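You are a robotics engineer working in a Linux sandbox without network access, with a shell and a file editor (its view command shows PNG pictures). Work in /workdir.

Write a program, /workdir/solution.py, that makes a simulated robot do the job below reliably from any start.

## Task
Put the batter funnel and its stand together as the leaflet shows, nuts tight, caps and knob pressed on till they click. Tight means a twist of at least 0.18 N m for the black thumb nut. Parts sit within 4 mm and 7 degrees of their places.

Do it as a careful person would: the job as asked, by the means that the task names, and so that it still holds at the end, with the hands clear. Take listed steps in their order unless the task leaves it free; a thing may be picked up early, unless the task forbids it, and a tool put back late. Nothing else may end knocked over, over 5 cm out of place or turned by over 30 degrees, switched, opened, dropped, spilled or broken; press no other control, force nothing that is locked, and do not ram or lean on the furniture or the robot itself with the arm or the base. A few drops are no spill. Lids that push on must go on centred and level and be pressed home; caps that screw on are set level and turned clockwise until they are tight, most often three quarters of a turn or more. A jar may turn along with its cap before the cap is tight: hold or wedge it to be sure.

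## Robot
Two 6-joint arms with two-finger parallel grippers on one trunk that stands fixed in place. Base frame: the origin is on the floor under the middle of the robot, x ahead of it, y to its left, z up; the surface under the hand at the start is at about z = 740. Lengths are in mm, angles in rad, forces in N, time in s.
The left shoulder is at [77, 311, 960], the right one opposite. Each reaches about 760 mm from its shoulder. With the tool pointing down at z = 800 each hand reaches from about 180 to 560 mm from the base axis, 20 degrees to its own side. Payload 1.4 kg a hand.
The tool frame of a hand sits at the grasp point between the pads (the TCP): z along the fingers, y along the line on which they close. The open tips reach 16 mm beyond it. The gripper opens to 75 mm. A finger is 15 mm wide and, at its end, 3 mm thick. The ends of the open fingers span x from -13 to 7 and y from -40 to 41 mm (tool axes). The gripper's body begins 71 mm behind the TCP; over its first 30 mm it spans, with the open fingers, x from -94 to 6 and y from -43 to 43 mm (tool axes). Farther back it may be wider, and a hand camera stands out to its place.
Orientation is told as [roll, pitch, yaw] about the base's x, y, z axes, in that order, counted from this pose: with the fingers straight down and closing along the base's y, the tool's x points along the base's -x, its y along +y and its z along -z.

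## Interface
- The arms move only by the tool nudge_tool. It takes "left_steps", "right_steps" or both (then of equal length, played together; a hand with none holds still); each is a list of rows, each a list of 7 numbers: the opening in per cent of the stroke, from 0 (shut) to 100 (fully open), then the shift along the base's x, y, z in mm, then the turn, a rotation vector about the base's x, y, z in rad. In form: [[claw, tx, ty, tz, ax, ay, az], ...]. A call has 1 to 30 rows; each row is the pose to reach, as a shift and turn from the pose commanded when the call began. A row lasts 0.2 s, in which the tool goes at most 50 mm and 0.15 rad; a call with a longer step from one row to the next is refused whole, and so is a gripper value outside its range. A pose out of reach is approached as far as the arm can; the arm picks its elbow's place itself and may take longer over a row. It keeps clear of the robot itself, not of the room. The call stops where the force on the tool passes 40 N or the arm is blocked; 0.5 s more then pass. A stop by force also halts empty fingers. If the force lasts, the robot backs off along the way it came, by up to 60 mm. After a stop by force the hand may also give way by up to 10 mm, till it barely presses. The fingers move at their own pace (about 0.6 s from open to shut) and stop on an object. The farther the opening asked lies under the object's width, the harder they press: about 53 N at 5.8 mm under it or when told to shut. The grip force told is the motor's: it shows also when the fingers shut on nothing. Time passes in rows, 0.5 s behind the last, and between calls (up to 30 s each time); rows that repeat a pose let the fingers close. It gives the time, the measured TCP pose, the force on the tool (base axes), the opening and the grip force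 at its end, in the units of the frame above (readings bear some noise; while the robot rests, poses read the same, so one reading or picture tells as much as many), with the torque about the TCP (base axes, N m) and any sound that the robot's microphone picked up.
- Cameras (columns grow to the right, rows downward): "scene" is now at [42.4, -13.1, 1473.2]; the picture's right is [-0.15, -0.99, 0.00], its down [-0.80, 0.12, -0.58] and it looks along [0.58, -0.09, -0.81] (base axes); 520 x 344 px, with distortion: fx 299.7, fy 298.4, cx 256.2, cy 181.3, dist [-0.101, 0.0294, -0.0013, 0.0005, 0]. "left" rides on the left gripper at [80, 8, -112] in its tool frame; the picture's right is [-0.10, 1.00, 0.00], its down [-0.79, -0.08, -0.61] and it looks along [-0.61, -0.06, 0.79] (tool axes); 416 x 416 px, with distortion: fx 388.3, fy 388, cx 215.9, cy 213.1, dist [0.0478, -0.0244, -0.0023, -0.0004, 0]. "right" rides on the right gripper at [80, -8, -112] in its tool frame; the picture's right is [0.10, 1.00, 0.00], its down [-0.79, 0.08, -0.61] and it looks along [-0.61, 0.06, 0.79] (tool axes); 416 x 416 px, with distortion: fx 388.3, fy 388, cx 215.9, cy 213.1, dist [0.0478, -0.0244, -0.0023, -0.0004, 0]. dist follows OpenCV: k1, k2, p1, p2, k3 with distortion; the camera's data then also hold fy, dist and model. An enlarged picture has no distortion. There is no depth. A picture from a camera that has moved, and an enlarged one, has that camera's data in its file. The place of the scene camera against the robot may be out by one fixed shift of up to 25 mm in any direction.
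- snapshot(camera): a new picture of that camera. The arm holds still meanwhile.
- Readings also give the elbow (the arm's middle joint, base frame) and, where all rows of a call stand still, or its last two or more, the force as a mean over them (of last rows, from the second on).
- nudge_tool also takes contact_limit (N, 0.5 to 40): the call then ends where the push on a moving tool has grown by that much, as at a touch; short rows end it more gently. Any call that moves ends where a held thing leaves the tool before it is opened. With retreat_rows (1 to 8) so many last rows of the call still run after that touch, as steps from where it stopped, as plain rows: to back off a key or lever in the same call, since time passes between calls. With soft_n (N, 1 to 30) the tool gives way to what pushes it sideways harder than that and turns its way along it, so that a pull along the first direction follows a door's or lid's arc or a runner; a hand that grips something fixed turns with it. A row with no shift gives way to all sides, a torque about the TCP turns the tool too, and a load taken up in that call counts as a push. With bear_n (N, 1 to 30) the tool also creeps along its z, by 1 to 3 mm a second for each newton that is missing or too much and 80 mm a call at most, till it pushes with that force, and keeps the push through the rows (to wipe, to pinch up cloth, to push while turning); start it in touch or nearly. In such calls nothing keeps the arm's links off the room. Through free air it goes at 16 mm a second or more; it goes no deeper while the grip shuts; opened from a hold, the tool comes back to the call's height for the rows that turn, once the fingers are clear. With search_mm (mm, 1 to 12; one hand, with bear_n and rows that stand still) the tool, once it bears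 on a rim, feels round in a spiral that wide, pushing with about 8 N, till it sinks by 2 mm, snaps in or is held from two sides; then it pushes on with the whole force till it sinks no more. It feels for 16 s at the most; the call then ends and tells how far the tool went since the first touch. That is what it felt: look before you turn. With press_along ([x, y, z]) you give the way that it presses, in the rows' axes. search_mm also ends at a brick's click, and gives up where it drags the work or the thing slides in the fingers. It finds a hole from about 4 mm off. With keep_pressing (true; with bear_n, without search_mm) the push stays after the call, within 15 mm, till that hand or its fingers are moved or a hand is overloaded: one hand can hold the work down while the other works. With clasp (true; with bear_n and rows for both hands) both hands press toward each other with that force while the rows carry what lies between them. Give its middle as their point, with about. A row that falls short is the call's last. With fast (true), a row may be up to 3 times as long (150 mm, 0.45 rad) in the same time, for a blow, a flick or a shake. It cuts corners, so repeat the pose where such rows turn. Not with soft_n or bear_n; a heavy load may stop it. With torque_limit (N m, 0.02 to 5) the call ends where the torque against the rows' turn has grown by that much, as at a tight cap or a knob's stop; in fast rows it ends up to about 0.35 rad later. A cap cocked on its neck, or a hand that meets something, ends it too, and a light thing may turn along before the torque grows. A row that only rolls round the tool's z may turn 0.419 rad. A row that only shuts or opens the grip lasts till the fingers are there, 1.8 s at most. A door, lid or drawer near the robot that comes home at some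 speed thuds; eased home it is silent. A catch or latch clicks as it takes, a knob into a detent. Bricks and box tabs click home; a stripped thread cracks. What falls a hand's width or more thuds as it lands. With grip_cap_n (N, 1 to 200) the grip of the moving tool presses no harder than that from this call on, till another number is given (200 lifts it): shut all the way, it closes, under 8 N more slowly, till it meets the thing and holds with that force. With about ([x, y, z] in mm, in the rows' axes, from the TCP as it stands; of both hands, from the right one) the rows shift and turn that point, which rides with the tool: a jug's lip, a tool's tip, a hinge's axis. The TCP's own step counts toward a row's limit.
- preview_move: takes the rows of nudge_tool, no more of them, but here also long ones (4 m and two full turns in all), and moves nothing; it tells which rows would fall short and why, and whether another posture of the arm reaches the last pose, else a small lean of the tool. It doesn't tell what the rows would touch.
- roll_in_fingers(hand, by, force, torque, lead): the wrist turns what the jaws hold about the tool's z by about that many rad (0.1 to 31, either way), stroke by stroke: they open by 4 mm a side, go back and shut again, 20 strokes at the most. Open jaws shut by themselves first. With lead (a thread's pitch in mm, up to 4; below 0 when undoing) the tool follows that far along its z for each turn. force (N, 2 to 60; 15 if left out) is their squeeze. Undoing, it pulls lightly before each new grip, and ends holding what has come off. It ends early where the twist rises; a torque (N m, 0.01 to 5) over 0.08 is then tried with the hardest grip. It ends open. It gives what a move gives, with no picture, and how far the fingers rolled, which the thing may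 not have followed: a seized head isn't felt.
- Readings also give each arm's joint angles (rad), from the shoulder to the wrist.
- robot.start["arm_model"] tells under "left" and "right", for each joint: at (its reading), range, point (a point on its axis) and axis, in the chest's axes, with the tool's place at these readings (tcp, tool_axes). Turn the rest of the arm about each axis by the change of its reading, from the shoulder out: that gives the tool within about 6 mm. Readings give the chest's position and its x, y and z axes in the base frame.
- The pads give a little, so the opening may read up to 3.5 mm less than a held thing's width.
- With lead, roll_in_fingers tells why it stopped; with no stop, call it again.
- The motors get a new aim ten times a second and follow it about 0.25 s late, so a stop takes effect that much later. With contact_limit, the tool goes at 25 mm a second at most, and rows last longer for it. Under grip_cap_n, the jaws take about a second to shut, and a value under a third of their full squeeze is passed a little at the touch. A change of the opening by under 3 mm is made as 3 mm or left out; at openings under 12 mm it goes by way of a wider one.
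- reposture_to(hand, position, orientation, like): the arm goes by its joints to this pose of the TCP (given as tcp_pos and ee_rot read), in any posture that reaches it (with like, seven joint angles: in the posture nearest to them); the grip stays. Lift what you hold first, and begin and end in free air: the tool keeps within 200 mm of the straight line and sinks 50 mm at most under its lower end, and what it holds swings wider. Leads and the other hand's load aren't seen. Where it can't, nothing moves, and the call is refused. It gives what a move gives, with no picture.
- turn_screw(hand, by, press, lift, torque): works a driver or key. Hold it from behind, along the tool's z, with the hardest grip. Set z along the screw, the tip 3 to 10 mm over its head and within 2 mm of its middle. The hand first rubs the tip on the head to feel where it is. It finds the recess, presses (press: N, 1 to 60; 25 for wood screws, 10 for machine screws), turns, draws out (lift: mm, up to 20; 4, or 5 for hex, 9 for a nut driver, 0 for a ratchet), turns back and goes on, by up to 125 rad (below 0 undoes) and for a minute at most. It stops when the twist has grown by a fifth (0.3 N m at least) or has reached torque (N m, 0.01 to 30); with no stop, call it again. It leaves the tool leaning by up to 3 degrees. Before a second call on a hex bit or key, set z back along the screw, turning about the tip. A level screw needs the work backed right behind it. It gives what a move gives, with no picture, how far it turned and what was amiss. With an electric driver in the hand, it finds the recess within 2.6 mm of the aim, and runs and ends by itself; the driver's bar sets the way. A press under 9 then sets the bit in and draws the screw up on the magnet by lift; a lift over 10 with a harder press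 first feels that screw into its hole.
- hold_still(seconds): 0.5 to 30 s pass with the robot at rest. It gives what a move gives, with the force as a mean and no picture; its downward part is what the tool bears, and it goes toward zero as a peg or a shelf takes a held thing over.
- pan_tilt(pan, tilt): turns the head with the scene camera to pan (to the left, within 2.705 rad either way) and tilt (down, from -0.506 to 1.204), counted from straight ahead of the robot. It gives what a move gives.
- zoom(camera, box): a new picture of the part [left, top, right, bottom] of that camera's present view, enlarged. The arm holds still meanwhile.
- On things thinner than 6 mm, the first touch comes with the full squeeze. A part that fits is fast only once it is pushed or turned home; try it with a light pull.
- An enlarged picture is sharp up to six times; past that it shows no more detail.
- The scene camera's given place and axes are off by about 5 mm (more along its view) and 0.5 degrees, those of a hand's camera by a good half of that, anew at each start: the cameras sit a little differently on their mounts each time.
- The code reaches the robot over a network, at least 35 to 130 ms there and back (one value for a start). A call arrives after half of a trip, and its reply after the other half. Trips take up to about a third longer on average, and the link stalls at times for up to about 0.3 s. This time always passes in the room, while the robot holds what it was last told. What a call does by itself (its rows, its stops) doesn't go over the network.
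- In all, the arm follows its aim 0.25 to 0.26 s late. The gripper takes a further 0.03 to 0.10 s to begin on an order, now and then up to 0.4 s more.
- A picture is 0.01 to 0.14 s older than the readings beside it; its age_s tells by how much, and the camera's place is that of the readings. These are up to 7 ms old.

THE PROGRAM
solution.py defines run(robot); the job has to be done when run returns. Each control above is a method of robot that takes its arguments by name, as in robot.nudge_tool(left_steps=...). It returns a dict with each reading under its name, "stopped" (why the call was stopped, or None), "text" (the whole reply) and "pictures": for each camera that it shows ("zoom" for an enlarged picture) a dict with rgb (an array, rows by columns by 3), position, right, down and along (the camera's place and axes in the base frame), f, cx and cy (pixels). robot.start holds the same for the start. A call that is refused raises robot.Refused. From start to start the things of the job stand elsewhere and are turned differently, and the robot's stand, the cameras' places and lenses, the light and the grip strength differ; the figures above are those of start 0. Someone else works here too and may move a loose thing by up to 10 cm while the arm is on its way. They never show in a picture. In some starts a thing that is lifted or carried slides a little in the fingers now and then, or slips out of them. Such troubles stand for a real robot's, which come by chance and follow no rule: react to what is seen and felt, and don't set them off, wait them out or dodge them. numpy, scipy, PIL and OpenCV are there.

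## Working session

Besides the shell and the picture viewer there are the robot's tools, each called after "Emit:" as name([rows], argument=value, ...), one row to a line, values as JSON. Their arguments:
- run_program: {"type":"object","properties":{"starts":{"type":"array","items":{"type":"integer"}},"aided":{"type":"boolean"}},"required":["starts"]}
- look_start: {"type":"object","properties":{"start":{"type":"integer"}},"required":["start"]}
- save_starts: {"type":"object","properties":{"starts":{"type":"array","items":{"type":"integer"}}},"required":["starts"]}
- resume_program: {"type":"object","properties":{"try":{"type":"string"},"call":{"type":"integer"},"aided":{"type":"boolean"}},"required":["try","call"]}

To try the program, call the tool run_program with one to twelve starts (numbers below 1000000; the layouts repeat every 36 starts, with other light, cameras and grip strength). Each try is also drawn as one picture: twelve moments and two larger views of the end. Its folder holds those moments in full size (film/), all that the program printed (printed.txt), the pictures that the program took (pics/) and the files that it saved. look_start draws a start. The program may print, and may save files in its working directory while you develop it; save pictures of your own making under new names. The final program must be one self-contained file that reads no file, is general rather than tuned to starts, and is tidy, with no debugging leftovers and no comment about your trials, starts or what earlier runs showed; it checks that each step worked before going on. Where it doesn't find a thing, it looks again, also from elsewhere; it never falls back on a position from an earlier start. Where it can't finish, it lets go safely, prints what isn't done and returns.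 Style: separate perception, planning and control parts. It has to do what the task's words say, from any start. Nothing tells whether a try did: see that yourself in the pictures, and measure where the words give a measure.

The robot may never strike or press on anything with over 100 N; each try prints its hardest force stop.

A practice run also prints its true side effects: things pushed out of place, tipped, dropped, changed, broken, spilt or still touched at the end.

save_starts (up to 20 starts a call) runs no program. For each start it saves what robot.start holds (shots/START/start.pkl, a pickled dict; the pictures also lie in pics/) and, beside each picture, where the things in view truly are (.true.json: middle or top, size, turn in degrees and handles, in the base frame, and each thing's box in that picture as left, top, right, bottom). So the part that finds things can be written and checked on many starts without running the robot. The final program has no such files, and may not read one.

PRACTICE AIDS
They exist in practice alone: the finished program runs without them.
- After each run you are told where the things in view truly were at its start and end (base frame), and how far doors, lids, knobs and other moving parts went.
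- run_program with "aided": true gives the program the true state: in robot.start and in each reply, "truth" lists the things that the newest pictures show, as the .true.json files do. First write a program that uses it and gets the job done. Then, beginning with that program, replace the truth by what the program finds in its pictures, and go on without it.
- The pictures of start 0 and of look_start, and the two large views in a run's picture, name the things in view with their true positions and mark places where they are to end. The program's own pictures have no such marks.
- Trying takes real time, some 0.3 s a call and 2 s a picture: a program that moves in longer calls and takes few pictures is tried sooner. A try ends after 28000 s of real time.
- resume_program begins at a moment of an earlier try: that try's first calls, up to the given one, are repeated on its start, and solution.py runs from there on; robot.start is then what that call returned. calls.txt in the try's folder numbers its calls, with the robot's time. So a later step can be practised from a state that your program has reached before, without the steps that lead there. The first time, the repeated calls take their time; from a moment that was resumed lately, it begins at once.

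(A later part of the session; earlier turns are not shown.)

```bash
cd /workdir && sed -n 1,250p src/j_job.py
```

```text
# ======================================================================================
# Control: getting the bearings and finding the parts
# ======================================================================================

PARKED = {"left": np.array([0.75, 0.0, 1.62, 1.23, 0, 0]), "right": np.array([-0.75, 0.0, 1.62, 1.23, 0, 0])}


class Scout:
    """Moves the arms about by free ways, and takes the cameras to where there is something to learn."""

    def __init__(self, robot):
        self.rig = Rig(robot)
        self.scene = Scene(self.rig)

    def room(self, hand, wider=0.0, others_way=()):
        """What the hand has to keep clear of, the other arm among it, now and at the poses of its way."""
        other = self.rig.other(hand)
        q = np.array([other.tool.q, *(other.tool.joints_for(T) for T in others_way)])
        centres, radii = arm_balls(other.tool, q[joint_room(q) > -0.5], other.balls())
        return Room(hand.tool, hand.balls() + [0, 0, 0, wider], [*self.scene.obstacles(), self.scene.clutter()],
                    (np.vstack(centres), np.tile(radii, len(centres))))

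    def try_to_go(self, hand, q, wider=0.0):
        corners = self.room(hand, wider).route(q)
        if corners is not None:
            hand.travel_through(corners)
        return corners is not None

    def park(self, *hands):
        for hand in (*hands, *hands):
            if np.abs(hand.tool.q - PARKED[hand.side]).max() > 0.1:
                self.try_to_go(hand, PARKED[hand.side])

    def go(self, hand, q, then=(), wider=0.0):
        """Take a free way to these joint angles; the other arm makes room for them and for the poses that follow."""
        if not joint_room(q) > 0:
            raise Trouble(f"the {hand.side} arm doesn't reach there")
        room, ahead = self.room(hand, wider), np.nan_to_num([q, *(hand.tool.joints_for(T) for T in then)])
        if gaps_between(*arm_balls(hand.tool, ahead, room.balls), *room.other).min() < 35 or not self.try_to_go(hand, q, wider):
            self.park(self.rig.other(hand))
            if not self.try_to_go(hand, q, wider):
                raise Trouble(f"the {hand.side} arm has no free way")

    def prepare(self):
        """Find the board, the parts and the errors of cameras and arms."""
        rig, scene = self.rig, self.scene
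        for hand in rig.hands:
            tips = Body(rig.belief, OPEN_FINGERTIPS, np.eye(4), FIXED, hand.tool)
            hand.travel_through([PARKED[hand.side]])
            scene.look(hand, [tips]).accept(0.35)
        if not any(self.find_plate(pan, tilt) for pan, tilt in ((0.0, 1.1), (0.2, 1.0), (-0.2, 1.0), (0.0, 1.2))):
            raise Trouble("the board with the foot plate isn't in sight")
        scene.survey()
        for hand in rig.hands:
            self.calibrate(hand)
        self.explore(KINDS.values())

    def find_plate(self, pan, tilt):
        rig, scene = self.rig, self.scene
        board = find_board(rig.turn_head(pan, tilt))
        if board is None:
            return False
        rig.base.reset(inverse(board), spread([15, 15, 3], [0.002, 0.002, 0.03]))
        return all(scene.look(rig, [scene.plate, scene.board], points).accept()
                   for points in (None, apply(scene.plate.T, PLATE.corners)))

    def calibrate(self, hand):
        """Learn the arm's errors from views of the plate in varied postures."""
        tools, q = camera_poses(hand.tool, hand.camera.value, self.scene.plate.T[:3, 3], (300, 380, 460), (-0.2, 0.2, 0.6))
        self.park(self.rig.other(hand))
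        q = q[(self.room(hand, 25).gaps(q) > 20) & (np.abs(q[:, 5]) < 1.6) & (tools[:, 2, 3] > 880)]
        seen = []
        for _ in range(9):
            if len(q) and len(seen) < 5:
                goal = q[cdist(q, seen).min(1).argmax() if seen else np.abs(q[:, 4:]).sum(1).argmin()]
                if self.try_to_go(hand, goal, 25.0 if len(seen) < 2 else 5.0) and self.scene.look(hand, [self.scene.plate]).accept(0.5):
                    seen.append(goal)
                q = q[np.abs(q - goal).max(1) > 0.2]
        if len(seen) < 3:
            raise Trouble(f"the {hand.side} camera doesn't find the plate")

    def peer(self, focus):
        """Bring a hand's camera to where it sees the floor round a point. Returns that hand, or None."""
        views = [(worth, hand, q) for hand in self.rig.hands
                 for worth, q in steep_views(hand, self.room(hand), focus, self.scene.obstacles())]
        for _, hand, q in sorted(views, key=lambda view: -view[0])[:3]:
            self.park(self.rig.other(hand))
            hand.opening = FULL_OPENING
            if self.try_to_go(hand, q):
                return hand
        return None

    def explore(self, kinds):
        """While parts of these kinds are missing, look for them with the hands' cameras."""
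        scene = self.scene
        hints = [spot for _, kind, spot in sorted(scene.hints, key=lambda hint: -hint[0]) if kind in kinds and scene.missing(kind)]
        sweep = [np.array([x, y, BOARD_Z]) for x in (-190, 190, 0) for y in (-90, 90, 270, 450, -270, -450)]
        seen = []
        for focus in hints[:3] + sweep:
            if any(map(scene.missing, kinds)) and all(np.linalg.norm(focus - other) > 50 for other in seen):
                seen.append(focus)
                hand = self.peer(focus)
                if hand is not None:
                    scene.scan(hand, [zoom_box(hand.view(), focus, 120)])

    def find(self, kind):
        """The loose parts of a kind. The large parts have to be known too, as they stand in the way."""
        scene = self.scene
        scene.recheck([part for part in scene.known() if part.state == "loose" and (part.kind is kind or part.kind.large)])
        wanted = [k for k in KINDS.values() if k.large or k is kind]
        if any(map(scene.missing, wanted)):
            self.park(*self.rig.hands)
            scene.survey()
            self.explore([k for k in wanted if k.large or not scene.loose(k)])
        if not scene.loose(kind):
            raise Trouble("it is nowhere to be seen")
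        return scene.loose(kind)


# ======================================================================================
# Control: taking parts up and setting them down
# ======================================================================================


class Porter(Scout):
    """Takes parts up, if need be by way of stopovers on the board, till a hand holds them as their place needs."""

    def reach(self, hand, part, grips, T, lift=30.0, extra=0.0, caution=1.0):
        return Reach(hand.tool, part.kind, grips, T, lift, self.scene.floors, self.scene.obstacles(part), extra, caution)

    def plan(self, parts, place):
        """The part to take, the hand and the tool's pose for it, and the stopover if it can't go straight home."""
        grips, hands = grips_for(parts[0].kind), self.rig.hands
        awkward = np.where((grips.pitch > -0.4) & (grips.pitch < 1.7), 1.5 * np.abs(grips.pitch - place.pitch), np.inf)

        def stop(part, T, leeway=0.0, **options):
            return Stop([self.reach(hand, part, grips, T, **options) for hand in hands], T, leeway)

        goal = stop(parts[0], self.scene.target(place), lift=place.clear, extra=awkward)
        starts = [(part, stop(part, part.T, extra=2.0 * part.failed_grips(grips))) for part in parts]
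        ways = [(*cheapest_way(start, [], goal, grips.row), part) for part, start in starts]
        if min(way[0] for way in ways) == np.inf:
            stopovers = [stop(parts[0], T, leeway) for T, leeway in resting_places(self.scene, parts[0])]
            ways = [(*cheapest_way(start, stopovers, goal, grips.row), part) for part, start in starts]
        cost, hand, tool, first, part = min(ways, key=lambda way: way[0])
        if hand is None:
            raise Trouble("no hand can bring it to its place")
        trace('plan', part.kind.name, hands[hand].side, round(cost, 1), np.degrees(np.arccos(-tool[2, 2])).round(), first is goal)  #DEV
        return part, hands[hand], tool, None if first is goal else first

    def fetch(self, place):
        """Get a part for this place into a hand. Returns that hand."""
        for _ in range(8):
            part, hand, tool, stopover = self.plan(self.find(KINDS[place.kind]), place)
            if self.pick(hand, part, tool):
                if stopover is None:
                    return hand
                self.set_down(hand, [(stopover.T, stopover.leeway)])
        raise Trouble("it can't be taken as its place needs")

    def pick(self, hand, part, tool):
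        """Look at the part from close by and take it. Returns False if it lies otherwise than was planned for."""
        kind, planned, grip = part.kind, part.T, inverse(part.T) @ tool
        hand.opening = min(kind.width + SPARE_OPENING, FULL_OPENING)
        self.go(hand, hand.tool.joints_for(way_out(tool)[-1]), [tool])
        if not self.scene.inspect(hand, part):
            raise Trouble("it isn't where it was seen")
        T = kind.aligned(part.T, planned)
        check = self.reach(hand, part, grips_like(kind, grip, 0), T, caution=0.3).is_free(0, 0)
        if not check or angle_between(T[:3, 2], planned[:3, 2]) > 0.25 or np.linalg.norm((T @ grip - tool)[:3, 3]) > 15:
            return False
        hand.slide(way_out(T @ grip)[3:0:-1])
        hand.steer(way_out(T @ grip)[1], PAD, 25, 1.2)
        if not self.scene.look(hand, [part], part.corners, 8, part.play([4, 4, 0.5], 0.02)).accept(0.3):
            self.back_off(hand)
            raise Trouble("it has gone from between the fingers")
        tool = kind.aligned(part.T, T) @ grip
        hand.steer(moved(tool, 10 * EZ), PAD, 25, 1.2)
        hand.slide([moved(tool, 2 * EZ)], 5, free=False)
        hand.steer(tool, PAD, 25, 1.0, 2)
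        hand.shut(kind.squeeze)
        trace('grip', hand.width, self.rig.reply[hand.side + '_gripper_force'])  #DEV
        hand.load, part.state = part, "held"
        part.hand_over(hand.tool, part.play(1.0, 0.03, about=apply(inverse(part.T) @ tool, PAD)))
        part.value = moved(part.value, -apply(inverse(hand.T) @ tool, PAD)[1] * EY)
        if not hand.grips(kind.width):
            part.tried.append(grip)
            self.let_go(hand)
            raise Trouble("the fingers missed it")
        hand.slide([moved(hand.T, 32 * EZ)])
        self.check_load(hand)
        return True

    def check_load(self, hand, slack=1.0):
        """Measure how the held part sits in the fingers; it may have slid or turned between the pads."""
        part = hand.load
        part.loosen(part.slip(hand, slack))
        if hand.grips(part.kind.width):
            return self.scene.look(hand, [part], part.corners, 12, part.slip(hand, 4.0)).accept(0.4)
        raise Trouble("it has slipped out of the fingers")

    def set_down(self, hand, rests):
        """Put the held part down in the handiest of these rests, given as (pose, leeway)."""
        part = hand.load
        reaches = [self.reach(hand, part, grips_like(part.kind, inverse(part.value), leeway), T, caution=0.3) for T, leeway in rests]
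        for reach in sorted(reaches, key=lambda reach: reach.least.min()):
            tool = reach.best()
            if tool is not None:
                self.go(hand, hand.tool.joints_for(moved(tool, 28 * EZ)), [tool])
                self.check_load(hand)
                self.lower_to_floor(hand, tool)
                self.let_go(hand)
                rest = part.kind.aligned(reach.part_pose, part.T)
                part.lay(part.kind.centred(rest[:3, :3], apply(reach.part_pose, part.shape.middle)), (3, 3, 1), 0.05)
                return
        raise Trouble("there is no room to set it down")

    def lower_to_floor(self, hand, tool):
        skin = apply(tool @ hand.load.value, hand.load.shape.skin)
        tool = moved(tool, (self.scene.floor_at(skin) - skin[:, 2]).max() * EZ)
        hand.slide([moved(tool, 7 * EZ)])
        hand.steer(moved(tool, 4 * EZ), PAD, 25, 1.2, 3)
        hand.slide([moved(tool, -1.5 * EZ)], 2.5, free=False)

    def let_go(self, hand, leave=True):
        part = hand.load
        hand.relax()
        part.hand_over(None, FIXED)
        hand.load, part.state = None, "loose"
        hand.open(max(part.kind.width, hand.width) + SPARE_OPENING)
        if leave:
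            self.back_off(hand)

    def back_off(self, hand):
        hand.slide([T for T in way_out(hand.T)[2:] if joint_room(hand.tool.joints_for(T)) > 0])


# ======================================================================================
# Control: fitting the parts
# ======================================================================================

ASIDE = ((0, 0), (0, 0), (1.2, 0), (-0.6, 1), (-0.6, -1), (0, 0), (-1.8, 0), (0.9, 1.6), (0.9, -1.6))


class Fitter(Porter):
    """Brings a held part to its place, and presses or screws it home."""

    def watch(self, hand, place, way):
        """The cameras that are to watch: the hand's own, and the other hand's from the side or else the head's."""
        helper, part = self.rig.other(hand), hand.load
```

```bash
cd /workdir && sed -n 251,500p src/j_job.py; cat dev/drive.py dev/off.py build.py lg.sh
```

```text
        helper.opening = FULL_OPENING
        room, bodies = self.room(helper, others_way=way), [part, self.scene.fitted[place.carrier]]
        for q in side_views(helper, room, hand.camera.T[:3, 3], apply(part.T, place.tip) - 6 * EZ, bodies, self.scene.blockers())[:3]:
            if self.try_to_go(helper, q):
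                return [hand, helper]
        self.park(helper)
        return [hand, self.rig]

    def sight(self, eyes, part, place, jolt=None):
        """Measure the part against what it is to meet. Returns whether it was seen."""
        scene, seen = self.scene, False
        mates = [scene.fitted[name] for name in (place.carrier, *place.guides)]
        for eye in eyes:
            points, margin = part.corners, 14
            if place.lever < 50:
                mouth = apply(scene.target(place), place.tip) + (place.entry - 12) * EZ
                points, margin = [part.T[:3, 3], part.T[:3, 3] + min(part.shape.high[2], 60) * EZ, mouth], part.shape.high[0] + 14
            fit = scene.look(eye, [part, *mates], points, margin, jolt)
            seen |= (fit.score_of(part) > 0.4 or len(fit.hits.get(part, ())) < 12) and fit.accept(0.4) and fit.score_of(part) > 0.4
        return seen

    def sight_load(self, hand, eyes, place, slack):
        part = hand.load
        if not hand.grips(part.kind.width):
            raise Trouble("it has slipped out of the fingers")
        part.loosen(part.slip(hand, slack))
        self.scene.sway(place, slack)
        return self.sight(eyes, part, place, part.slip(hand, 4.0))

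    def bring(self, hand, place):
        """Hold the part over its place and measure it there. Returns the cameras that watch it."""
        part, scene = hand.load, self.scene
        if np.linalg.norm(scene.error(part, place)[:2]) < 12 and scene.error(part, place)[2] < place.clear:
            hand.slide([moved(hand.T, (place.clear - scene.error(part, place)[2]) * EZ)])
        grips = grips_like(part.kind, inverse(part.value), 0)
        tool = self.reach(hand, part, grips, scene.target(place), place.clear, caution=0.3).best()
        if tool is None:
            raise Trouble("this grip doesn't reach its place")
        self.go(hand, hand.tool.joints_for(moved(tool, place.clear * EZ)), [tool])
        if part.T[2, 2] < 0:
            part.reset(part.T @ part.kind.symmetries[-1], FIXED, hand.tool)
        eyes = self.watch(hand, place, way_out(tool)[::2])
        if not self.sight_load(hand, eyes, place, 1.0):
            raise Trouble("it can't be made out in the fingers")
        return eyes

    def over(self, part, place, height, aside=(0, 0)):
        """The tool's pose that has the held part this high over its place."""
        return moved(self.scene.target(place, part), [*aside, height]) @ inverse(part.value)

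    def insert(self, hand, place, eyes):
        """Lower the held part until it is engaged and goes no further."""
        part, depth = hand.load, min(place.entry - place.stop, 6.0)
        for aside in ASIDE:
            hand.slide([self.over(part, place, place.entry + 8)], free=False)
            hand.steer(self.over(part, place, place.entry + 6), apply(part.value, place.tip), place.lever, 1.2, 3)
            self.sight_load(hand, eyes, place, 0.3)
            hand.steer(self.over(part, place, place.entry + 2.5, aside), apply(part.value, place.tip), place.lever, 0.6)
            hand.slide([self.over(part, place, place.entry - depth - 2, aside)], 2.5, free=False)
            trace('entered', self.scene.error(part, place))  #DEV
            if self.scene.error(part, place)[2] < place.entry - depth / 2:
                for push in (2, 5, 8):
                    hand.slide([self.over(part, place, place.stop - push)], 6, free=False)
                    self.sight_load(hand, eyes, place, 0.4)
                    trace('down', self.scene.error(part, place), self.rig.reply[hand.side + '_wrist_force'])  #DEV
                    if self.rig.sounds.count("snap") or self.scene.error(part, place)[2] < place.stop + 2:
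                        return
        hand.slide([self.over(part, place, place.clear)], free=False)
        raise Trouble("it doesn't go in")

    def press_home(self, hand, point, forces):
        """Press down harder and harder till a click is heard. Returns whether it was."""
        for force in forces:
            if "snap" not in self.rig.sounds:
                hand.press(-force * EZ, point)
                trace('press', force, self.rig.sounds, self.rig.reply[hand.side + '_wrist_force'])  #DEV
        return "snap" in self.rig.sounds

    def press_with_fingertips(self, hand, part):
        """Press on the top of a part that the hand has just let go."""
        hand.shut(50)
        top = apply(part.T, part.shape.high * EZ)
        balls = hand_balls(0)
        tip = np.r_[balls[(balls[:, :3] @ hand.T[2, :3]).argmin(), 0], 0, 15.5]
        tool = pose(hand.T[:3, :3], top - hand.T[:3, :3] @ tip)
        hand.slide([moved(tool, 10 * EZ)])
        hand.steer(moved(tool, 3 * EZ), tip, 25, 1.0)
        hand.slide([moved(tool, -2 * EZ)], 2.5, free=False)
        clicked = self.press_home(hand, tip, (15, 23, 30, 35))
        hand.relax()
        self.back_off(hand)
        return clicked

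    def turning_grip(self, part):
        """The hand and the grip that can turn a nut farthest in one stroke."""
        grips, options = grips_for(part.kind), []
        for hand in self.rig.hands:
            reach = self.reach(hand, part, grips, pose(p=part.T[:3, 3]), 10.0)
            for grip in np.flatnonzero((grips.pitch > 0.4) & (grips.pitch < 1.1) & (grips.cost < 0.5)):
                options.append((len(reach.arc(grip)) - abs(grips.pitch[grip] - 0.8) - grips.cost[grip], hand, grip))
        worth, hand, grip = max(options, key=lambda option: option[0])
        if worth < 2:
            raise Trouble("no hand has room to turn it")
        return hand, grip

    def stroke(self, hand, arc, firmly):
        """Grip the nut and turn it along the arc. Returns whether it resisted."""
        hand.slide([moved(arc[0], 3 * EZ)])
        hand.steer(arc[0], PAD, 25, 1.2, 2)
        hand.shut(50 if firmly else 18)
        if not hand.grips(25):
            raise Trouble("the fingers missed it")
        before, count = hand.torque[2], 10 if firmly else 2
        path = [moved(between(a, b, k / count), -2 * EZ) for a, b in zip(arc, arc[1:]) for k in range(1, count + 1)]
        try:
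            hand.follow([hand.tool.joints_for(T) for T in path], False, torque_limit=0.38 if firmly else 0.12)
            resisted = hand.torque[2] - before > 0.26
        except Trouble as trouble:
            if "torque" not in str(trouble):
                raise
            resisted = True
        trace('stroke', firmly, len(arc), resisted, hand.torque[2] - before)  #DEV
        hand.relax()
        hand.open(25 + SPARE_OPENING)
        return resisted

    def screw(self, part, place):
        """Turn a nut that sits on its stud, stroke by stroke, till it has twice withstood a firm twist."""
        hand, grip = self.turning_grip(part)
        self.park(self.rig.other(hand))
        hand.opening, resisted = 25 + SPARE_OPENING, 0
        for count in range(70):
            arc = self.reach(hand, part, grips_for(part.kind), pose(p=part.T[:3, 3]), 10.0, caution=0.6).arc(grip)
            if len(arc) < 3:
                raise Trouble("the hand has no room to turn it")
            firmly = resisted > 0 or count > 20 and count % 5 == 0
            arc = arc[(len(arc) - 4) // 2:][:4] if firmly and len(arc) > 4 else arc
            if count == 0:
                self.go(hand, hand.tool.joints_for(way_out(arc[0])[2]), arc)
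            else:
                here = (arc[:, :3, :3] * hand.T[:3, :3]).sum((1, 2)).argmax()
                hand.slide([moved(T, 3 * EZ) for T in arc[here::-1]], 30)
            self.scene.sway(place, 0.5)
            part.loosen(part.play([0.2, 0.2, 0.5], 0.003))
            self.sight([hand], part, place)
            shift = part.T[:3, 3] - apply(arc[0], PAD)
            resisted = resisted + 1 if self.stroke(hand, moved(arc, shift * [1, 1, 0]), firmly) else 0
            part.value = moved(part.value, -min(len(arc) / 24, max(self.scene.error(part, place)[2], 0)) * EZ)
            trace('nut', count, self.scene.error(part, place))  #DEV
            if resisted == 3:
                self.back_off(hand)
                return hand
        raise Trouble("it doesn't get tight")

    def verify(self, eyes, part, place, height):
        """Check that a part that has been let go sits at its place, at most so high."""
        part.loosen(part.play(1.0, 0.02, about=place.tip))
        self.scene.sway(place, 0.5)
        if not self.sight(eyes, part, place, part.play(5.0, 0.15)):
            raise Trouble("it isn't seen at its place")
        error = self.scene.error(part, place)
        trace('verify', place.name, error)  #DEV
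        if np.hypot(*error[:2]) > 3.5 or error[2] > height + 3 or error[3] > 0.12:
            raise Trouble("it doesn't sit right")

    def fit(self, place):
        hand = next((hand for hand in self.rig.hands if hand.load), None) or self.fetch(place)
        part, self.rig.sounds = hand.load, ""
        eyes = self.bring(hand, place)
        self.insert(hand, place, eyes)
        clicked = place.finish == "click" and self.press_home(hand, apply(part.value, part.shape.middle), (12, 19, 26))
        self.let_go(hand)
        part.hand_over(self.scene.fitted[place.carrier], FIXED)
        if not clicked:
            self.verify(eyes, part, place, place.stop)
        if place.finish == "click" and not clicked and not self.press_with_fingertips(hand, part):
            raise Trouble("it doesn't click")
        if place.finish == "screw":
            self.verify([self.screw(part, place), self.rig], part, place, 0.5)
        self.scene.install(part, place)


# ======================================================================================
# The job
# ======================================================================================


class Job(Fitter):
    def recover(self, keep_load):
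        """After a trouble: find out what the hands still hold, and get them clear."""
        for hand in self.rig.hands:
            hand.relax()
            if hand.load is not None and not hand.grips(hand.load.kind.width):
                part = hand.load
                self.let_go(hand)
                part.state = "missing"
            elif hand.load is not None and not keep_load:
                self.set_down(hand, resting_places(self.scene, hand.load))

    def complete(self, place):
        for attempt in range(8):
            try:
                if attempt:
                    self.recover(keep_load=attempt % 2 == 1)
                return self.fit(place)
            except Trouble as trouble:
                print(f"{place.name}: {trouble}")
                trace('TROUBLE', place.name, trouble)  #DEV
        raise Trouble(f"the {place.name} can't be fitted")

    def finish(self):
        """Let go safely of what is still held, and take the hands away."""
        for hand in self.rig.hands:
            with suppress(Trouble):
                self.recover(keep_load=False)
            with suppress(Trouble):
                self.park(hand)


def run(robot):
    job = Job(robot)
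    try:
        job.prepare()
        for place in PLACES:
            job.complete(place)
    except Trouble as trouble:
        print(f"Stopped: {trouble}. Not done: " + ", ".join(p.name for p in PLACES if p.name not in job.scene.fitted))
    else:
        print("The funnel and its stand are put together.")
    job.finish()
"""dev driver: logging, checkpoints, truth-fed survey"""
import core, pickle, time, os, glob, sys, traceback
from tools import *
STATE=dict(n=0,looks=0,follow=[],job=None,t0=time.time(),truth={})
def log(*a):
    j=STATE['job']; t=j.rig.reply['time_s'] if j else 0
    with open('log.txt','a') as f: print(f"[{STATE['n']} {t:.0f}s]",*a,file=f)
class Wrap:
    def __init__(s,r): s.r=r; s.start=r.start; s.Refused=r.Refused
    def __getattr__(s,name):
        def f(**k):
            rep=getattr(s.r,name)(**k); STATE['n']+=1
            if rep.get('stopped'): log('STOPPED',rep['stopped'])
            odd=[l for l in rep['text'].splitlines() if name not in('zoom','snapshot') and not l.startswith(('time_s','left_','right_','chest','head','left joints','right joints','stops so'))]
            if odd and not rep.get('stopped'): log('TEXT',' | '.join(odd)[:300])
            if 'truth' in rep: STATE['last_truth']=rep['truth']
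            return rep
        return f
def name_of(b): return b.kind.name if hasattr(b,'kind') else [k for k,v in vars(core).items() if v is b.shape][0]
def trace(tag,*a):
    if tag=='follow': STATE['follow'].append(a); return
    if tag=='look':
        pic,bodies,blockers,fit=a; k=STATE['looks']=STATE['looks']+1; os.makedirs('looks',exist_ok=True)
        side=[h.side for h in STATE['job'].rig.hands if h.camera is pic.camera]
        B=pic.camera.belief; saved=B.save(); before=[inverse(pic.camera.T)@b.T for b in bodies]
        if fit.change is not None: B.restore(saved,fit.change)
        pic.T=pic.camera.T; rgb=pic.rgb; pic.rgb=bright(rgb); im=overlay(pic,bodies,blockers,px=7); pic.rgb=rgb
        mv=[np.linalg.norm(apply(inverse(pic.T)@b.T,b.shape.middle)-apply(o,b.shape.middle)) for b,o in zip(bodies,before)]
        B.restore(saved); pic.T=pic.camera.T
        im=np.ascontiguousarray(im[::-1,::-1] if side else im); cv2.putText(im,f"{k} {fit.score:.2f}",(4,20),0,.6,(255,255,0),2); save_img(f'looks/{k:03d}.jpg',im)
        log(f'look {k}',side[0][0] if side else 'head',f'{fit.score:.2f} s{fit.surprise:.1f}',*[f"{name_of(b)}:{fit.score_of(b):.2f}/{len(fit.hits.get(b,()))}/{m:.1f}" for b,m in zip(bodies,mv)]); return
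    if tag=='identify':
        pic,rated,canvas=a; rated=[(g.search,g) for g in rated]; S,best=max(rated,key=lambda p:p[1].merit,default=(None,None)); k=STATE['looks']=STATE['looks']+1; os.makedirs('looks',exist_ok=True)
        side=[h.side for h in STATE['job'].rig.hands if h.camera is pic.camera]; im=bright(pic.rgb); where=(); found=best is not None and best.sure
        tilt=lambda T: round(np.degrees(np.arccos(T[2,2].clip(-1,1))))
        if best is not None and hasattr(best,'fitted'):
            rgb=pic.rgb; pic.rgb=im; im=overlay(pic,[Solid(S.kind.shape,at=best.fitted)],S.scene.blockers(),px=7); pic.rgb=rgb; where=(apply(best.fitted,S.kind.shape.middle),)
        name=S.kind.name if S else '-'
        im=np.ascontiguousarray(im[::-1,::-1] if side else im); cv2.putText(im,f"{k} {name} {'' if found else 'NO'}",(4,20),0,.6,(255,255,0),2); save_img(f'looks/{k:03d}.jpg',im)
        gs=sorted([(s,g) for s,g in rated if hasattr(g,'fitted')],key=lambda p:-p[1].merit)
        STATE.setdefault('rated',[]).append((k,[(s.kind.name,apply(g.fitted,s.kind.shape.middle),tilt(g.fitted),*g.notes,g.sure,g.merit) for s,g in gs]))
        if side or STATE.get('keep'): pickle.dump((freeze(pic),[(s.kind.name,g.fitted,g.merit) for s,g in gs],STATE.get('last_truth')),open(f'looks/{k:03d}.pkl','wb'))
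        rival=[(s,g) for s,g in gs if s is not gs[0][0] or (abs if s.kind.flips else float)(g.fitted[:3,2]@gs[0][1].fitted[:3,2])<.8][:1]
        if gs and S.kind.colour!='steel':
            row=[canvas.tones*(.6+.4*canvas.free[:,None])]
            for s_,g in gs[:1]+rival:
                canvas.compare(s_.kind,g.fitted); layers,used,pred,shown=canvas.last; d=canvas.blurred(canvas.backdrop*~shown[:,None]); d[used]+=pred; row.append(d)
            row=np.hstack([cv2.resize(np.uint8(np.clip(r*1.2,0,255)).reshape(canvas.side,canvas.side,3),(166,166),interpolation=cv2.INTER_CUBIC)[::-1 if side else 1,::-1 if side else 1] for r in (row+[0*row[0]])[:3]])
            cv2.putText(row,f"{k} "+' '.join(f"{s_.kind.name[-3:]}{tilt(g.fitted)}:{g.merit:.0f}" for s_,g in gs[:1]+rival),(4,16),0,.5,(255,0,0),1); save_img(f'looks/{k:03d}r.jpg',row)
        log(f'ident {k}',side[0][0] if side else 'head',name,'OK' if found else 'no',*where,*[f"[{s.kind.name[-3:]} {tilt(g.fitted)} e{g.notes[0]:.2f} c{g.notes[1]:.2f} g{g.notes[2]:.2f} m{g.merit:.4g}]" for s,g in gs[:1]+rival]); return
    log(tag,*[round(float(v),2) if isinstance(v,(float,np.floating)) else v for v in a])
core.trace=trace
SHARED={id(v):('g',k) for k,v in vars(core).items() if isinstance(v,Shape)}; SHARED.update({id(v):('k',k) for k,v in KINDS.items()}); SHARED.update({id(v):('p',k) for k,v in enumerate(PLACES)})
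class P(pickle.Pickler):
    def persistent_id(s,o): return ('r',0) if isinstance(o,Wrap) else SHARED.get(id(o))
def checkpoint(job,tag):
    os.makedirs('ck',exist_ok=True); job.rig.reply={k:v for k,v in job.rig.reply.items() if k!='pictures'}
    with open(f"ck/{STATE['n']:04d}_{tag}.pkl",'wb') as f: P(f).dump((job,STATE['n'],STATE['looks']))
    log('CHECKPOINT',tag,f"real {time.time()-STATE['t0']:.0f} cpu {time.process_time():.0f}")
def load(path,robot):
    class U(pickle.Unpickler):
        def persistent_load(s,i): return robot if i[0]=='r' else {'g':vars(core),'k':KINDS,'p':PLACES}[i[0]][i[1]]
    job,STATE['n'],STATE['looks']=U(open(path,'rb')).load(); return job
def drive(robot,resume=None,stop=None,hook=None,skip=()):
    robot=Wrap(robot)
    try:
        if robot.start['time_s']>0: job=STATE['job']=load(glob.glob('/workdir/runs/'+resume)[0],robot)
        else:
            job=STATE['job']=Job(robot); job.prepare(); log('MISSING',[p.kind.name for p in job.scene.parts if p.state=='missing'])
        if hook: return hook(job)
        for k,place in enumerate(PLACES[:stop]):
            if place.name not in job.scene.fitted and k not in skip:
                checkpoint(job,str(k)); log('=====',place.name); job.complete(place)
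        checkpoint(job,'end'); job.finish(); print('done')
    except Exception:
        log(traceback.format_exc()); print('failed')
from drive import *
import drive as D
class Dummy:
    Refused=Exception
def off(path):
    return load(glob.glob('/workdir/runs/'+path)[0],Dummy())
import glob,sys
src='\n\n'.join(open(f).read().rstrip('\n')+'\n' for f in sorted(glob.glob('/workdir/src/*.py')))
open('/workdir/dev/core.py','w').write('def trace(*a): pass\n'+src)
final=''.join(l for l in src.splitlines(True) if not l.rstrip().endswith('#DEV'))
compile(final,'final','exec')
open('/workdir/dev/final.py','w').write(final)
if 'final' in sys.argv: open('/workdir/solution.py','w').write(final)
print(len(final.splitlines()),'lines')
#!/bin/bash
# lg.sh [pattern] [from]: newest run's log, compact
d=$(ls -d /workdir/runs/${1:-*} | tail -1); echo $d; tail -n +${2:-1} $d/log.txt | grep -v "^  File\|^    " | cut -c1-${3:-170}
```

```bash
cd /workdir && cat src/e_matching.py
```

```text
# ======================================================================================
# Perception: fitting the edges of known shapes to a picture
# ======================================================================================


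class Lens:
    """How a camera, in the place where it is believed to be, maps the world to pixels."""

    def __init__(self, data, camera):
        self.camera, self.T = camera, camera.T
        self.size = np.array(np.shape(data["rgb"])[1::-1])
        self.f = np.array([data["f"], data.get("fy", data["f"])])
        self.centre = np.array([data["cx"], data["cy"]])
        self.dist = np.array(data.get("dist", np.zeros(5)), float)

    def depth(self, X):
        return (np.asarray(X, float) - self.T[:3, 3]) @ self.T[:3, 2]

    def project(self, X):
        P = (np.asarray(X, float) - self.T[:3, 3]) @ self.T[:3, :3]
        x, y = np.moveaxis(P[..., :2] / np.maximum(P[..., 2:], 1.0), -1, 0)
        if self.dist.any():
            k1, k2, p1, p2, k3 = self.dist
            r = np.minimum(x * x + y * y, 2.0)
            gain = 1 + r * (k1 + r * (k2 + r * k3))
            x, y = (x * gain + 2 * p1 * x * y + p2 * (r + 2 * x * x), y * gain + p1 * (r + 2 * y * y) + 2 * p2 * x * y)
        return np.stack([x, y], -1) * self.f + self.centre

    def inside(self, X, border=3):
        u = self.project(X)
        return (self.depth(X) > 20) & (u > border).all(-1) & (u < self.size - 1 - border).all(-1)

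    def rays(self, u):
        lens = np.array([[self.f[0], 0, self.centre[0]], [0, self.f[1], self.centre[1]], [0, 0, 1]])
        flat = cv2.undistortPoints(np.asarray(u, float).reshape(-1, 1, 2), lens, self.dist)[:, 0]
        return unit(np.c_[flat, np.ones(len(flat))] @ self.T[:3, :3].T)

    def scale_at(self, point):
        """Pixels for each mm at a point."""
        return self.f[0] / max(self.depth(point), 50)

    def on_level(self, u, z):
        rays = self.rays(u)
        return self.T[:3, 3] + rays * ((z - self.T[2, 3]) / rays[:, 2])[:, None]


class Picture(Lens):
    def __init__(self, data, camera):
        super().__init__(data, camera)
        self.rgb = np.asarray(data["rgb"])
        self.tones = (np.sqrt(self.rgb / np.float32(np.percentile(self.rgb, 98) + 20)) * 200).astype(np.float32)
        self.smooth = cv2.GaussianBlur(self.tones, (0, 0), 0.8)
        self._maps = {}

    def edge_maps(self, shrink):
        """How much each pixel of the shrunk picture looks like an edge, for eight directions of its normal."""
        if shrink not in self._maps:
            small = cv2.resize(self.smooth, None, fx=1 / shrink, fy=1 / shrink, interpolation=cv2.INTER_AREA)
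            gx, gy = cv2.Sobel(small, cv2.CV_32F, 1, 0) / 8, cv2.Sobel(small, cv2.CV_32F, 0, 1) / 8
            xx, xy, yy = (gx * gx).sum(2), (gx * gy).sum(2), (gy * gy).sum(2)
            maps = []
            for a in np.arange(8, dtype=np.float32) * np.float32(np.pi / 8):
                across = np.maximum(np.cos(a) ** 2 * xx + np.sin(2 * a) * xy + np.sin(a) ** 2 * yy, 0)
                edge = np.maximum(np.sqrt(across) - 1.5 * np.sqrt(np.maximum(xx + yy - across, 0)), 0)
                maps.append(cv2.GaussianBlur(edge / (edge + 6), (0, 0), 0.9))
            self._maps[shrink] = np.array(maps)
        return self._maps[shrink]

    def nearest_edges(self, u, normals, reach):
        """The offset of the likeliest edge along each normal, and a weight that is zero where there is none."""
        offsets = np.arange(-reach - 1.5, reach + 1.6, 0.5)
        profile = 0
        for aside in (-1.3, 0.0, 1.3):
            line = (u + aside * normals[:, ::-1] * [-1, 1])[:, None] + offsets[:, None] * normals[:, None]
            profile = profile + cv2.remap(self.smooth, line.astype(np.float32), None, cv2.INTER_CUBIC,
                                          borderMode=cv2.BORDER_REPLICATE) / 3
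        slope = np.linalg.norm(profile[:, 4:] - profile[:, :-4], axis=2) / 2
        before, here, after = slope[:, :-2], slope[:, 1:-1], slope[:, 2:]
        offsets = offsets[3:-3]
        strength = np.where((here >= before) & (here > after) & (here > 1.5), here / (here + 6), 0)
        pick = np.arange(len(u)), (strength * np.exp(-0.5 * (offsets / (0.6 * reach)) ** 2)).argmax(1)
        fine = 0.25 * (before - after)[pick] / np.minimum((before - 2 * here + after)[pick], -1e-6)
        return offsets[pick[1]] + np.clip(fine, -0.5, 0.5), strength[pick]


def unhidden(X, eye, bodies):
    """Which of the world points X are hidden from the eye by none of the bodies."""
    seen = np.ones(len(X), bool)
    if len(X):
        low, high = np.minimum(X.min(0), eye), np.maximum(X.max(0), eye)
        for body in bodies:
            corners = apply(body.T, body.shape.corners)
            if (corners.max(0) > low).all() and (corners.min(0) < high).all():
                back = inverse(body.T)
                seen[seen] = ~body.shape.blocks(apply(back, X[seen]), apply(back, eye))
    return seen


def visible_edges(picture, body, others, spacing):
    """Samples (rows of Shape.edges) of the body's edges that the picture should show."""
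    T, eye = body.T, picture.T[:3, 3]
    own_eye = apply(inverse(T), eye)
    rows = body.shape.edges(own_eye, spacing * np.linalg.norm(own_eye - body.shape.middle) / picture.f[0])
    rows = rows[picture.inside(apply(T, rows[:, :3]))]
    blockers = [body] + [b for b in others if b is not body]
    return rows[unhidden(apply(T, rows[:, :3] + 0.25 * rows[:, 6:9]), eye, blockers)]


def edge_geometry(picture, T, rows):
    """Where the samples lie in the picture, their outward normals there, and their motion for a twist of the body."""
    X = apply(T, rows[:, :3])
    u = picture.project(X)
    by_shift = np.stack([(picture.project(X + 0.01 * axis) - u) / 0.01 for axis in T[:3, :3].T], -1)
    tangent = unit(np.einsum("nij,nj->ni", by_shift, rows[:, 3:6]))
    normals = tangent[:, ::-1] * [-1, 1]
    normals *= np.where(np.einsum("ni,nij,nj->n", normals, by_shift, rows[:, 6:9]) < 0, -1, 1)[:, None]
    return u, normals, np.concatenate([by_shift, np.cross(rows[:, None, :3], by_shift)], 2)


def directions(normals):
    """Which of a picture's edge maps suits each normal."""
    return np.rint(np.arctan2(normals[:, 1], normals[:, 0]) / (np.pi / 8)).astype(int) % 8


def search_offset(picture, u, normals, motion):
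    """Among the errors x ~ N(0, 1) that move the samples u by motion @ x, the one that suits the picture best."""
    _, size, axes = np.linalg.svd(motion.reshape(-1, motion.shape[2]) / np.sqrt(len(u)), full_matrices=False)
    axes, size = axes[size > 0.7], size[size > 0.7]
    if len(size) == 0:
        return np.zeros(motion.shape[2])
    keep = np.linspace(0, len(u) - 1, min(len(u), 240)).astype(int)
    u, flat = u[keep], (motion[keep] @ axes.T).reshape(-1, len(size)).T
    direction, rng = directions(normals[keep]), np.random.default_rng(0)
    shrink = int(np.clip(2 ** np.round(np.log2(size[0] / 5)), 1, 8))
    x = 1.3 * rng.standard_normal((int(np.clip(60 * np.prod(1 + size[:3] / (2 * shrink)), 300, 5000)), len(size)))
    x[0] = 0
    for shrink in [s for s in (8, 8, 4, 4, 2, 2, 1, 1, 1) if s <= shrink]:
        maps = picture.edge_maps(shrink)
        where = np.rint((u + (x @ flat).reshape(len(x), -1, 2) + 0.5) / shrink - 0.5).astype(int)
        score = maps[direction, np.clip(where[..., 1], 0, maps.shape[1] - 1),
                     np.clip(where[..., 0], 0, maps.shape[2] - 1)].mean(1)
        best = x[np.argsort(-score * np.exp(-0.012 * (x * x).sum(1)))[:40]]
        jitter = np.minimum(0.7 * shrink / size, 0.5) * rng.standard_normal((600, len(size)))
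        x = np.vstack([best, np.repeat(best, 15, 0) + jitter])
    return best[0] @ axes


def edge_hits(offsets, strength, scale):
    return (np.abs(offsets) < 0.9 + 0.12 * scale) * np.minimum(strength / 0.33, 1)


@dataclass
class Match:
    """A fit of bodies to a picture: the share of their edges that was found, the length of those that should show,
    and what the fit would do to the belief.
    """

    score: float = 0.0
    length: float = 0.0
    surprise: float = 0.0
    belief: Belief = None
    change: np.ndarray = None
    shrinkage: np.ndarray = None
    hits: dict = field(default_factory=dict)

    def score_of(self, body):
        hits = self.hits.get(body, ())
        return np.mean(hits) if len(hits) >= 12 else 0.0

    def accept(self, least=0.45):
        good = self.score >= least and sum(map(len, self.hits.values())) >= 12
        if good:
            self.belief.restore(self.belief.save(), self.change)
            self.belief.P -= (self.shrinkage + self.shrinkage.T) / 2
        return good


def shape_doubt(picture, body, rows):
    """The covariance of the twist that small errors of a shape can feign: mostly a shift along the line of sight."""
    sight = rows[:, :3].mean(0) - apply(inverse(body.T), picture.T[:3, 3])
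    extent = rows[:, :3].std(0).max() + 1
    along = np.r_[sight * 0.12 / extent, 0, 0, 0]
    A = adjoint(pose(p=rows[:, :3].mean(0)))
    return A @ spread(0.07, 0.0003 + 0.06 / extent) @ A.T + np.outer(along, along)


def edge_information(G, offsets, weights, outline, scale, doubt):
    """The normal equations of one body's edges, allowing for outlines that seem a little too wide or narrow."""
    J = np.c_[G, outline]
    H, b = J.T @ (J * weights[:, None]), J.T @ (weights * offsets)
    own = H[6, 6] + 1 / (0.3 ** 2 + (0.06 * scale) ** 2)
    H, b = H[:6, :6] - np.outer(H[:6, 6], H[6, :6]) / own, b[:6] - H[:6, 6] * b[6] / own
    damping = np.linalg.inv(np.eye(6) + H @ doubt)
    return damping @ H, damping @ b


def match(picture, bodies, others=()):
    """Fit the bodies' edges to the picture, within what the belief allows. The belief stays as it is."""
    belief, camera = picture.camera.belief, picture.camera
    picture.T, saved = camera.T, belief.save()
    blockers = list(bodies) + [b for b in others if b not in bodies]
    seen = [(b, visible_edges(picture, b, blockers, 6)) for b in bodies]
    seen = [(b, rows) for b, rows in seen if len(rows) >= 4]
    if not seen:
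        return Match()
    bodies = [b for b, _ in seen]
    Z = np.vstack([b.relative_to(camera) for b in bodies])
    units = np.tile([1, 1, 1, 100, 100, 100], len(bodies))
    variance, axes = np.linalg.eigh(Z @ belief.P @ Z.T * np.outer(units, units))
    axes, sigma = axes[:, variance > 1e-6], np.sqrt(variance[variance > 1e-6])
    twists = (axes * sigma / units[:, None]).reshape(len(bodies), 6, -1)
    gain = belief.P @ Z.T @ (units[:, None] * axes / sigma)

    parts = [edge_geometry(picture, b.T, rows) for b, rows in seen]
    x = search_offset(picture, np.vstack([p[0] for p in parts]), np.vstack([p[1] for p in parts]),
                      np.vstack([p[2] @ B for p, B in zip(parts, twists)]))
    for turn, reach in enumerate((5, 4, 3, 2.5, 2.5)):
        belief.restore(saved, gain @ x)
        picture.T = camera.T
        if turn in (0, 2):
            samples = [visible_edges(picture, b, blockers, 4) for b in bodies]
        found = []
        for body, rows, B in zip(bodies, samples, twists):
            if len(rows):
                u, normals, motion = edge_geometry(picture, body.T, rows)
                scale = picture.scale_at(apply(body.T, body.shape.middle))
                found.append((np.einsum("ni,nij->nj", normals, motion), *picture.nearest_edges(u, normals, reach),
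                              rows[:, 9], scale, shape_doubt(picture, body, rows), B, body))
        start = x
        for _ in range(3):
            H, b = np.eye(len(x)), np.zeros(len(x))
            for G, offsets, strength, outline, scale, doubt, B, _ in found:
                weights = 2 * strength / (1 + ((offsets - G @ B @ (x - start)) / (0.25 * reach)) ** 2)
                A, pull = edge_information(G, offsets, weights, outline, scale, doubt)
                H += B.T @ A @ B
                b += B.T @ (pull + A @ B @ start)
            x = np.linalg.solve(H, b)
    belief.restore(saved)
    picture.T = camera.T
    if not found:
        return Match()
    hits = {body: edge_hits(offsets - G @ B @ (x - start), strength, scale)
            for G, offsets, strength, _, scale, _, B, body in found}
    every = np.concatenate(list(hits.values()))
    return Match(every.mean(), 4 * len(every) / scale, float(np.sqrt(x @ x)), belief, gain @ x,
                 gain @ (np.eye(len(x)) - np.linalg.inv(H)) @ gain.T, hits)
```

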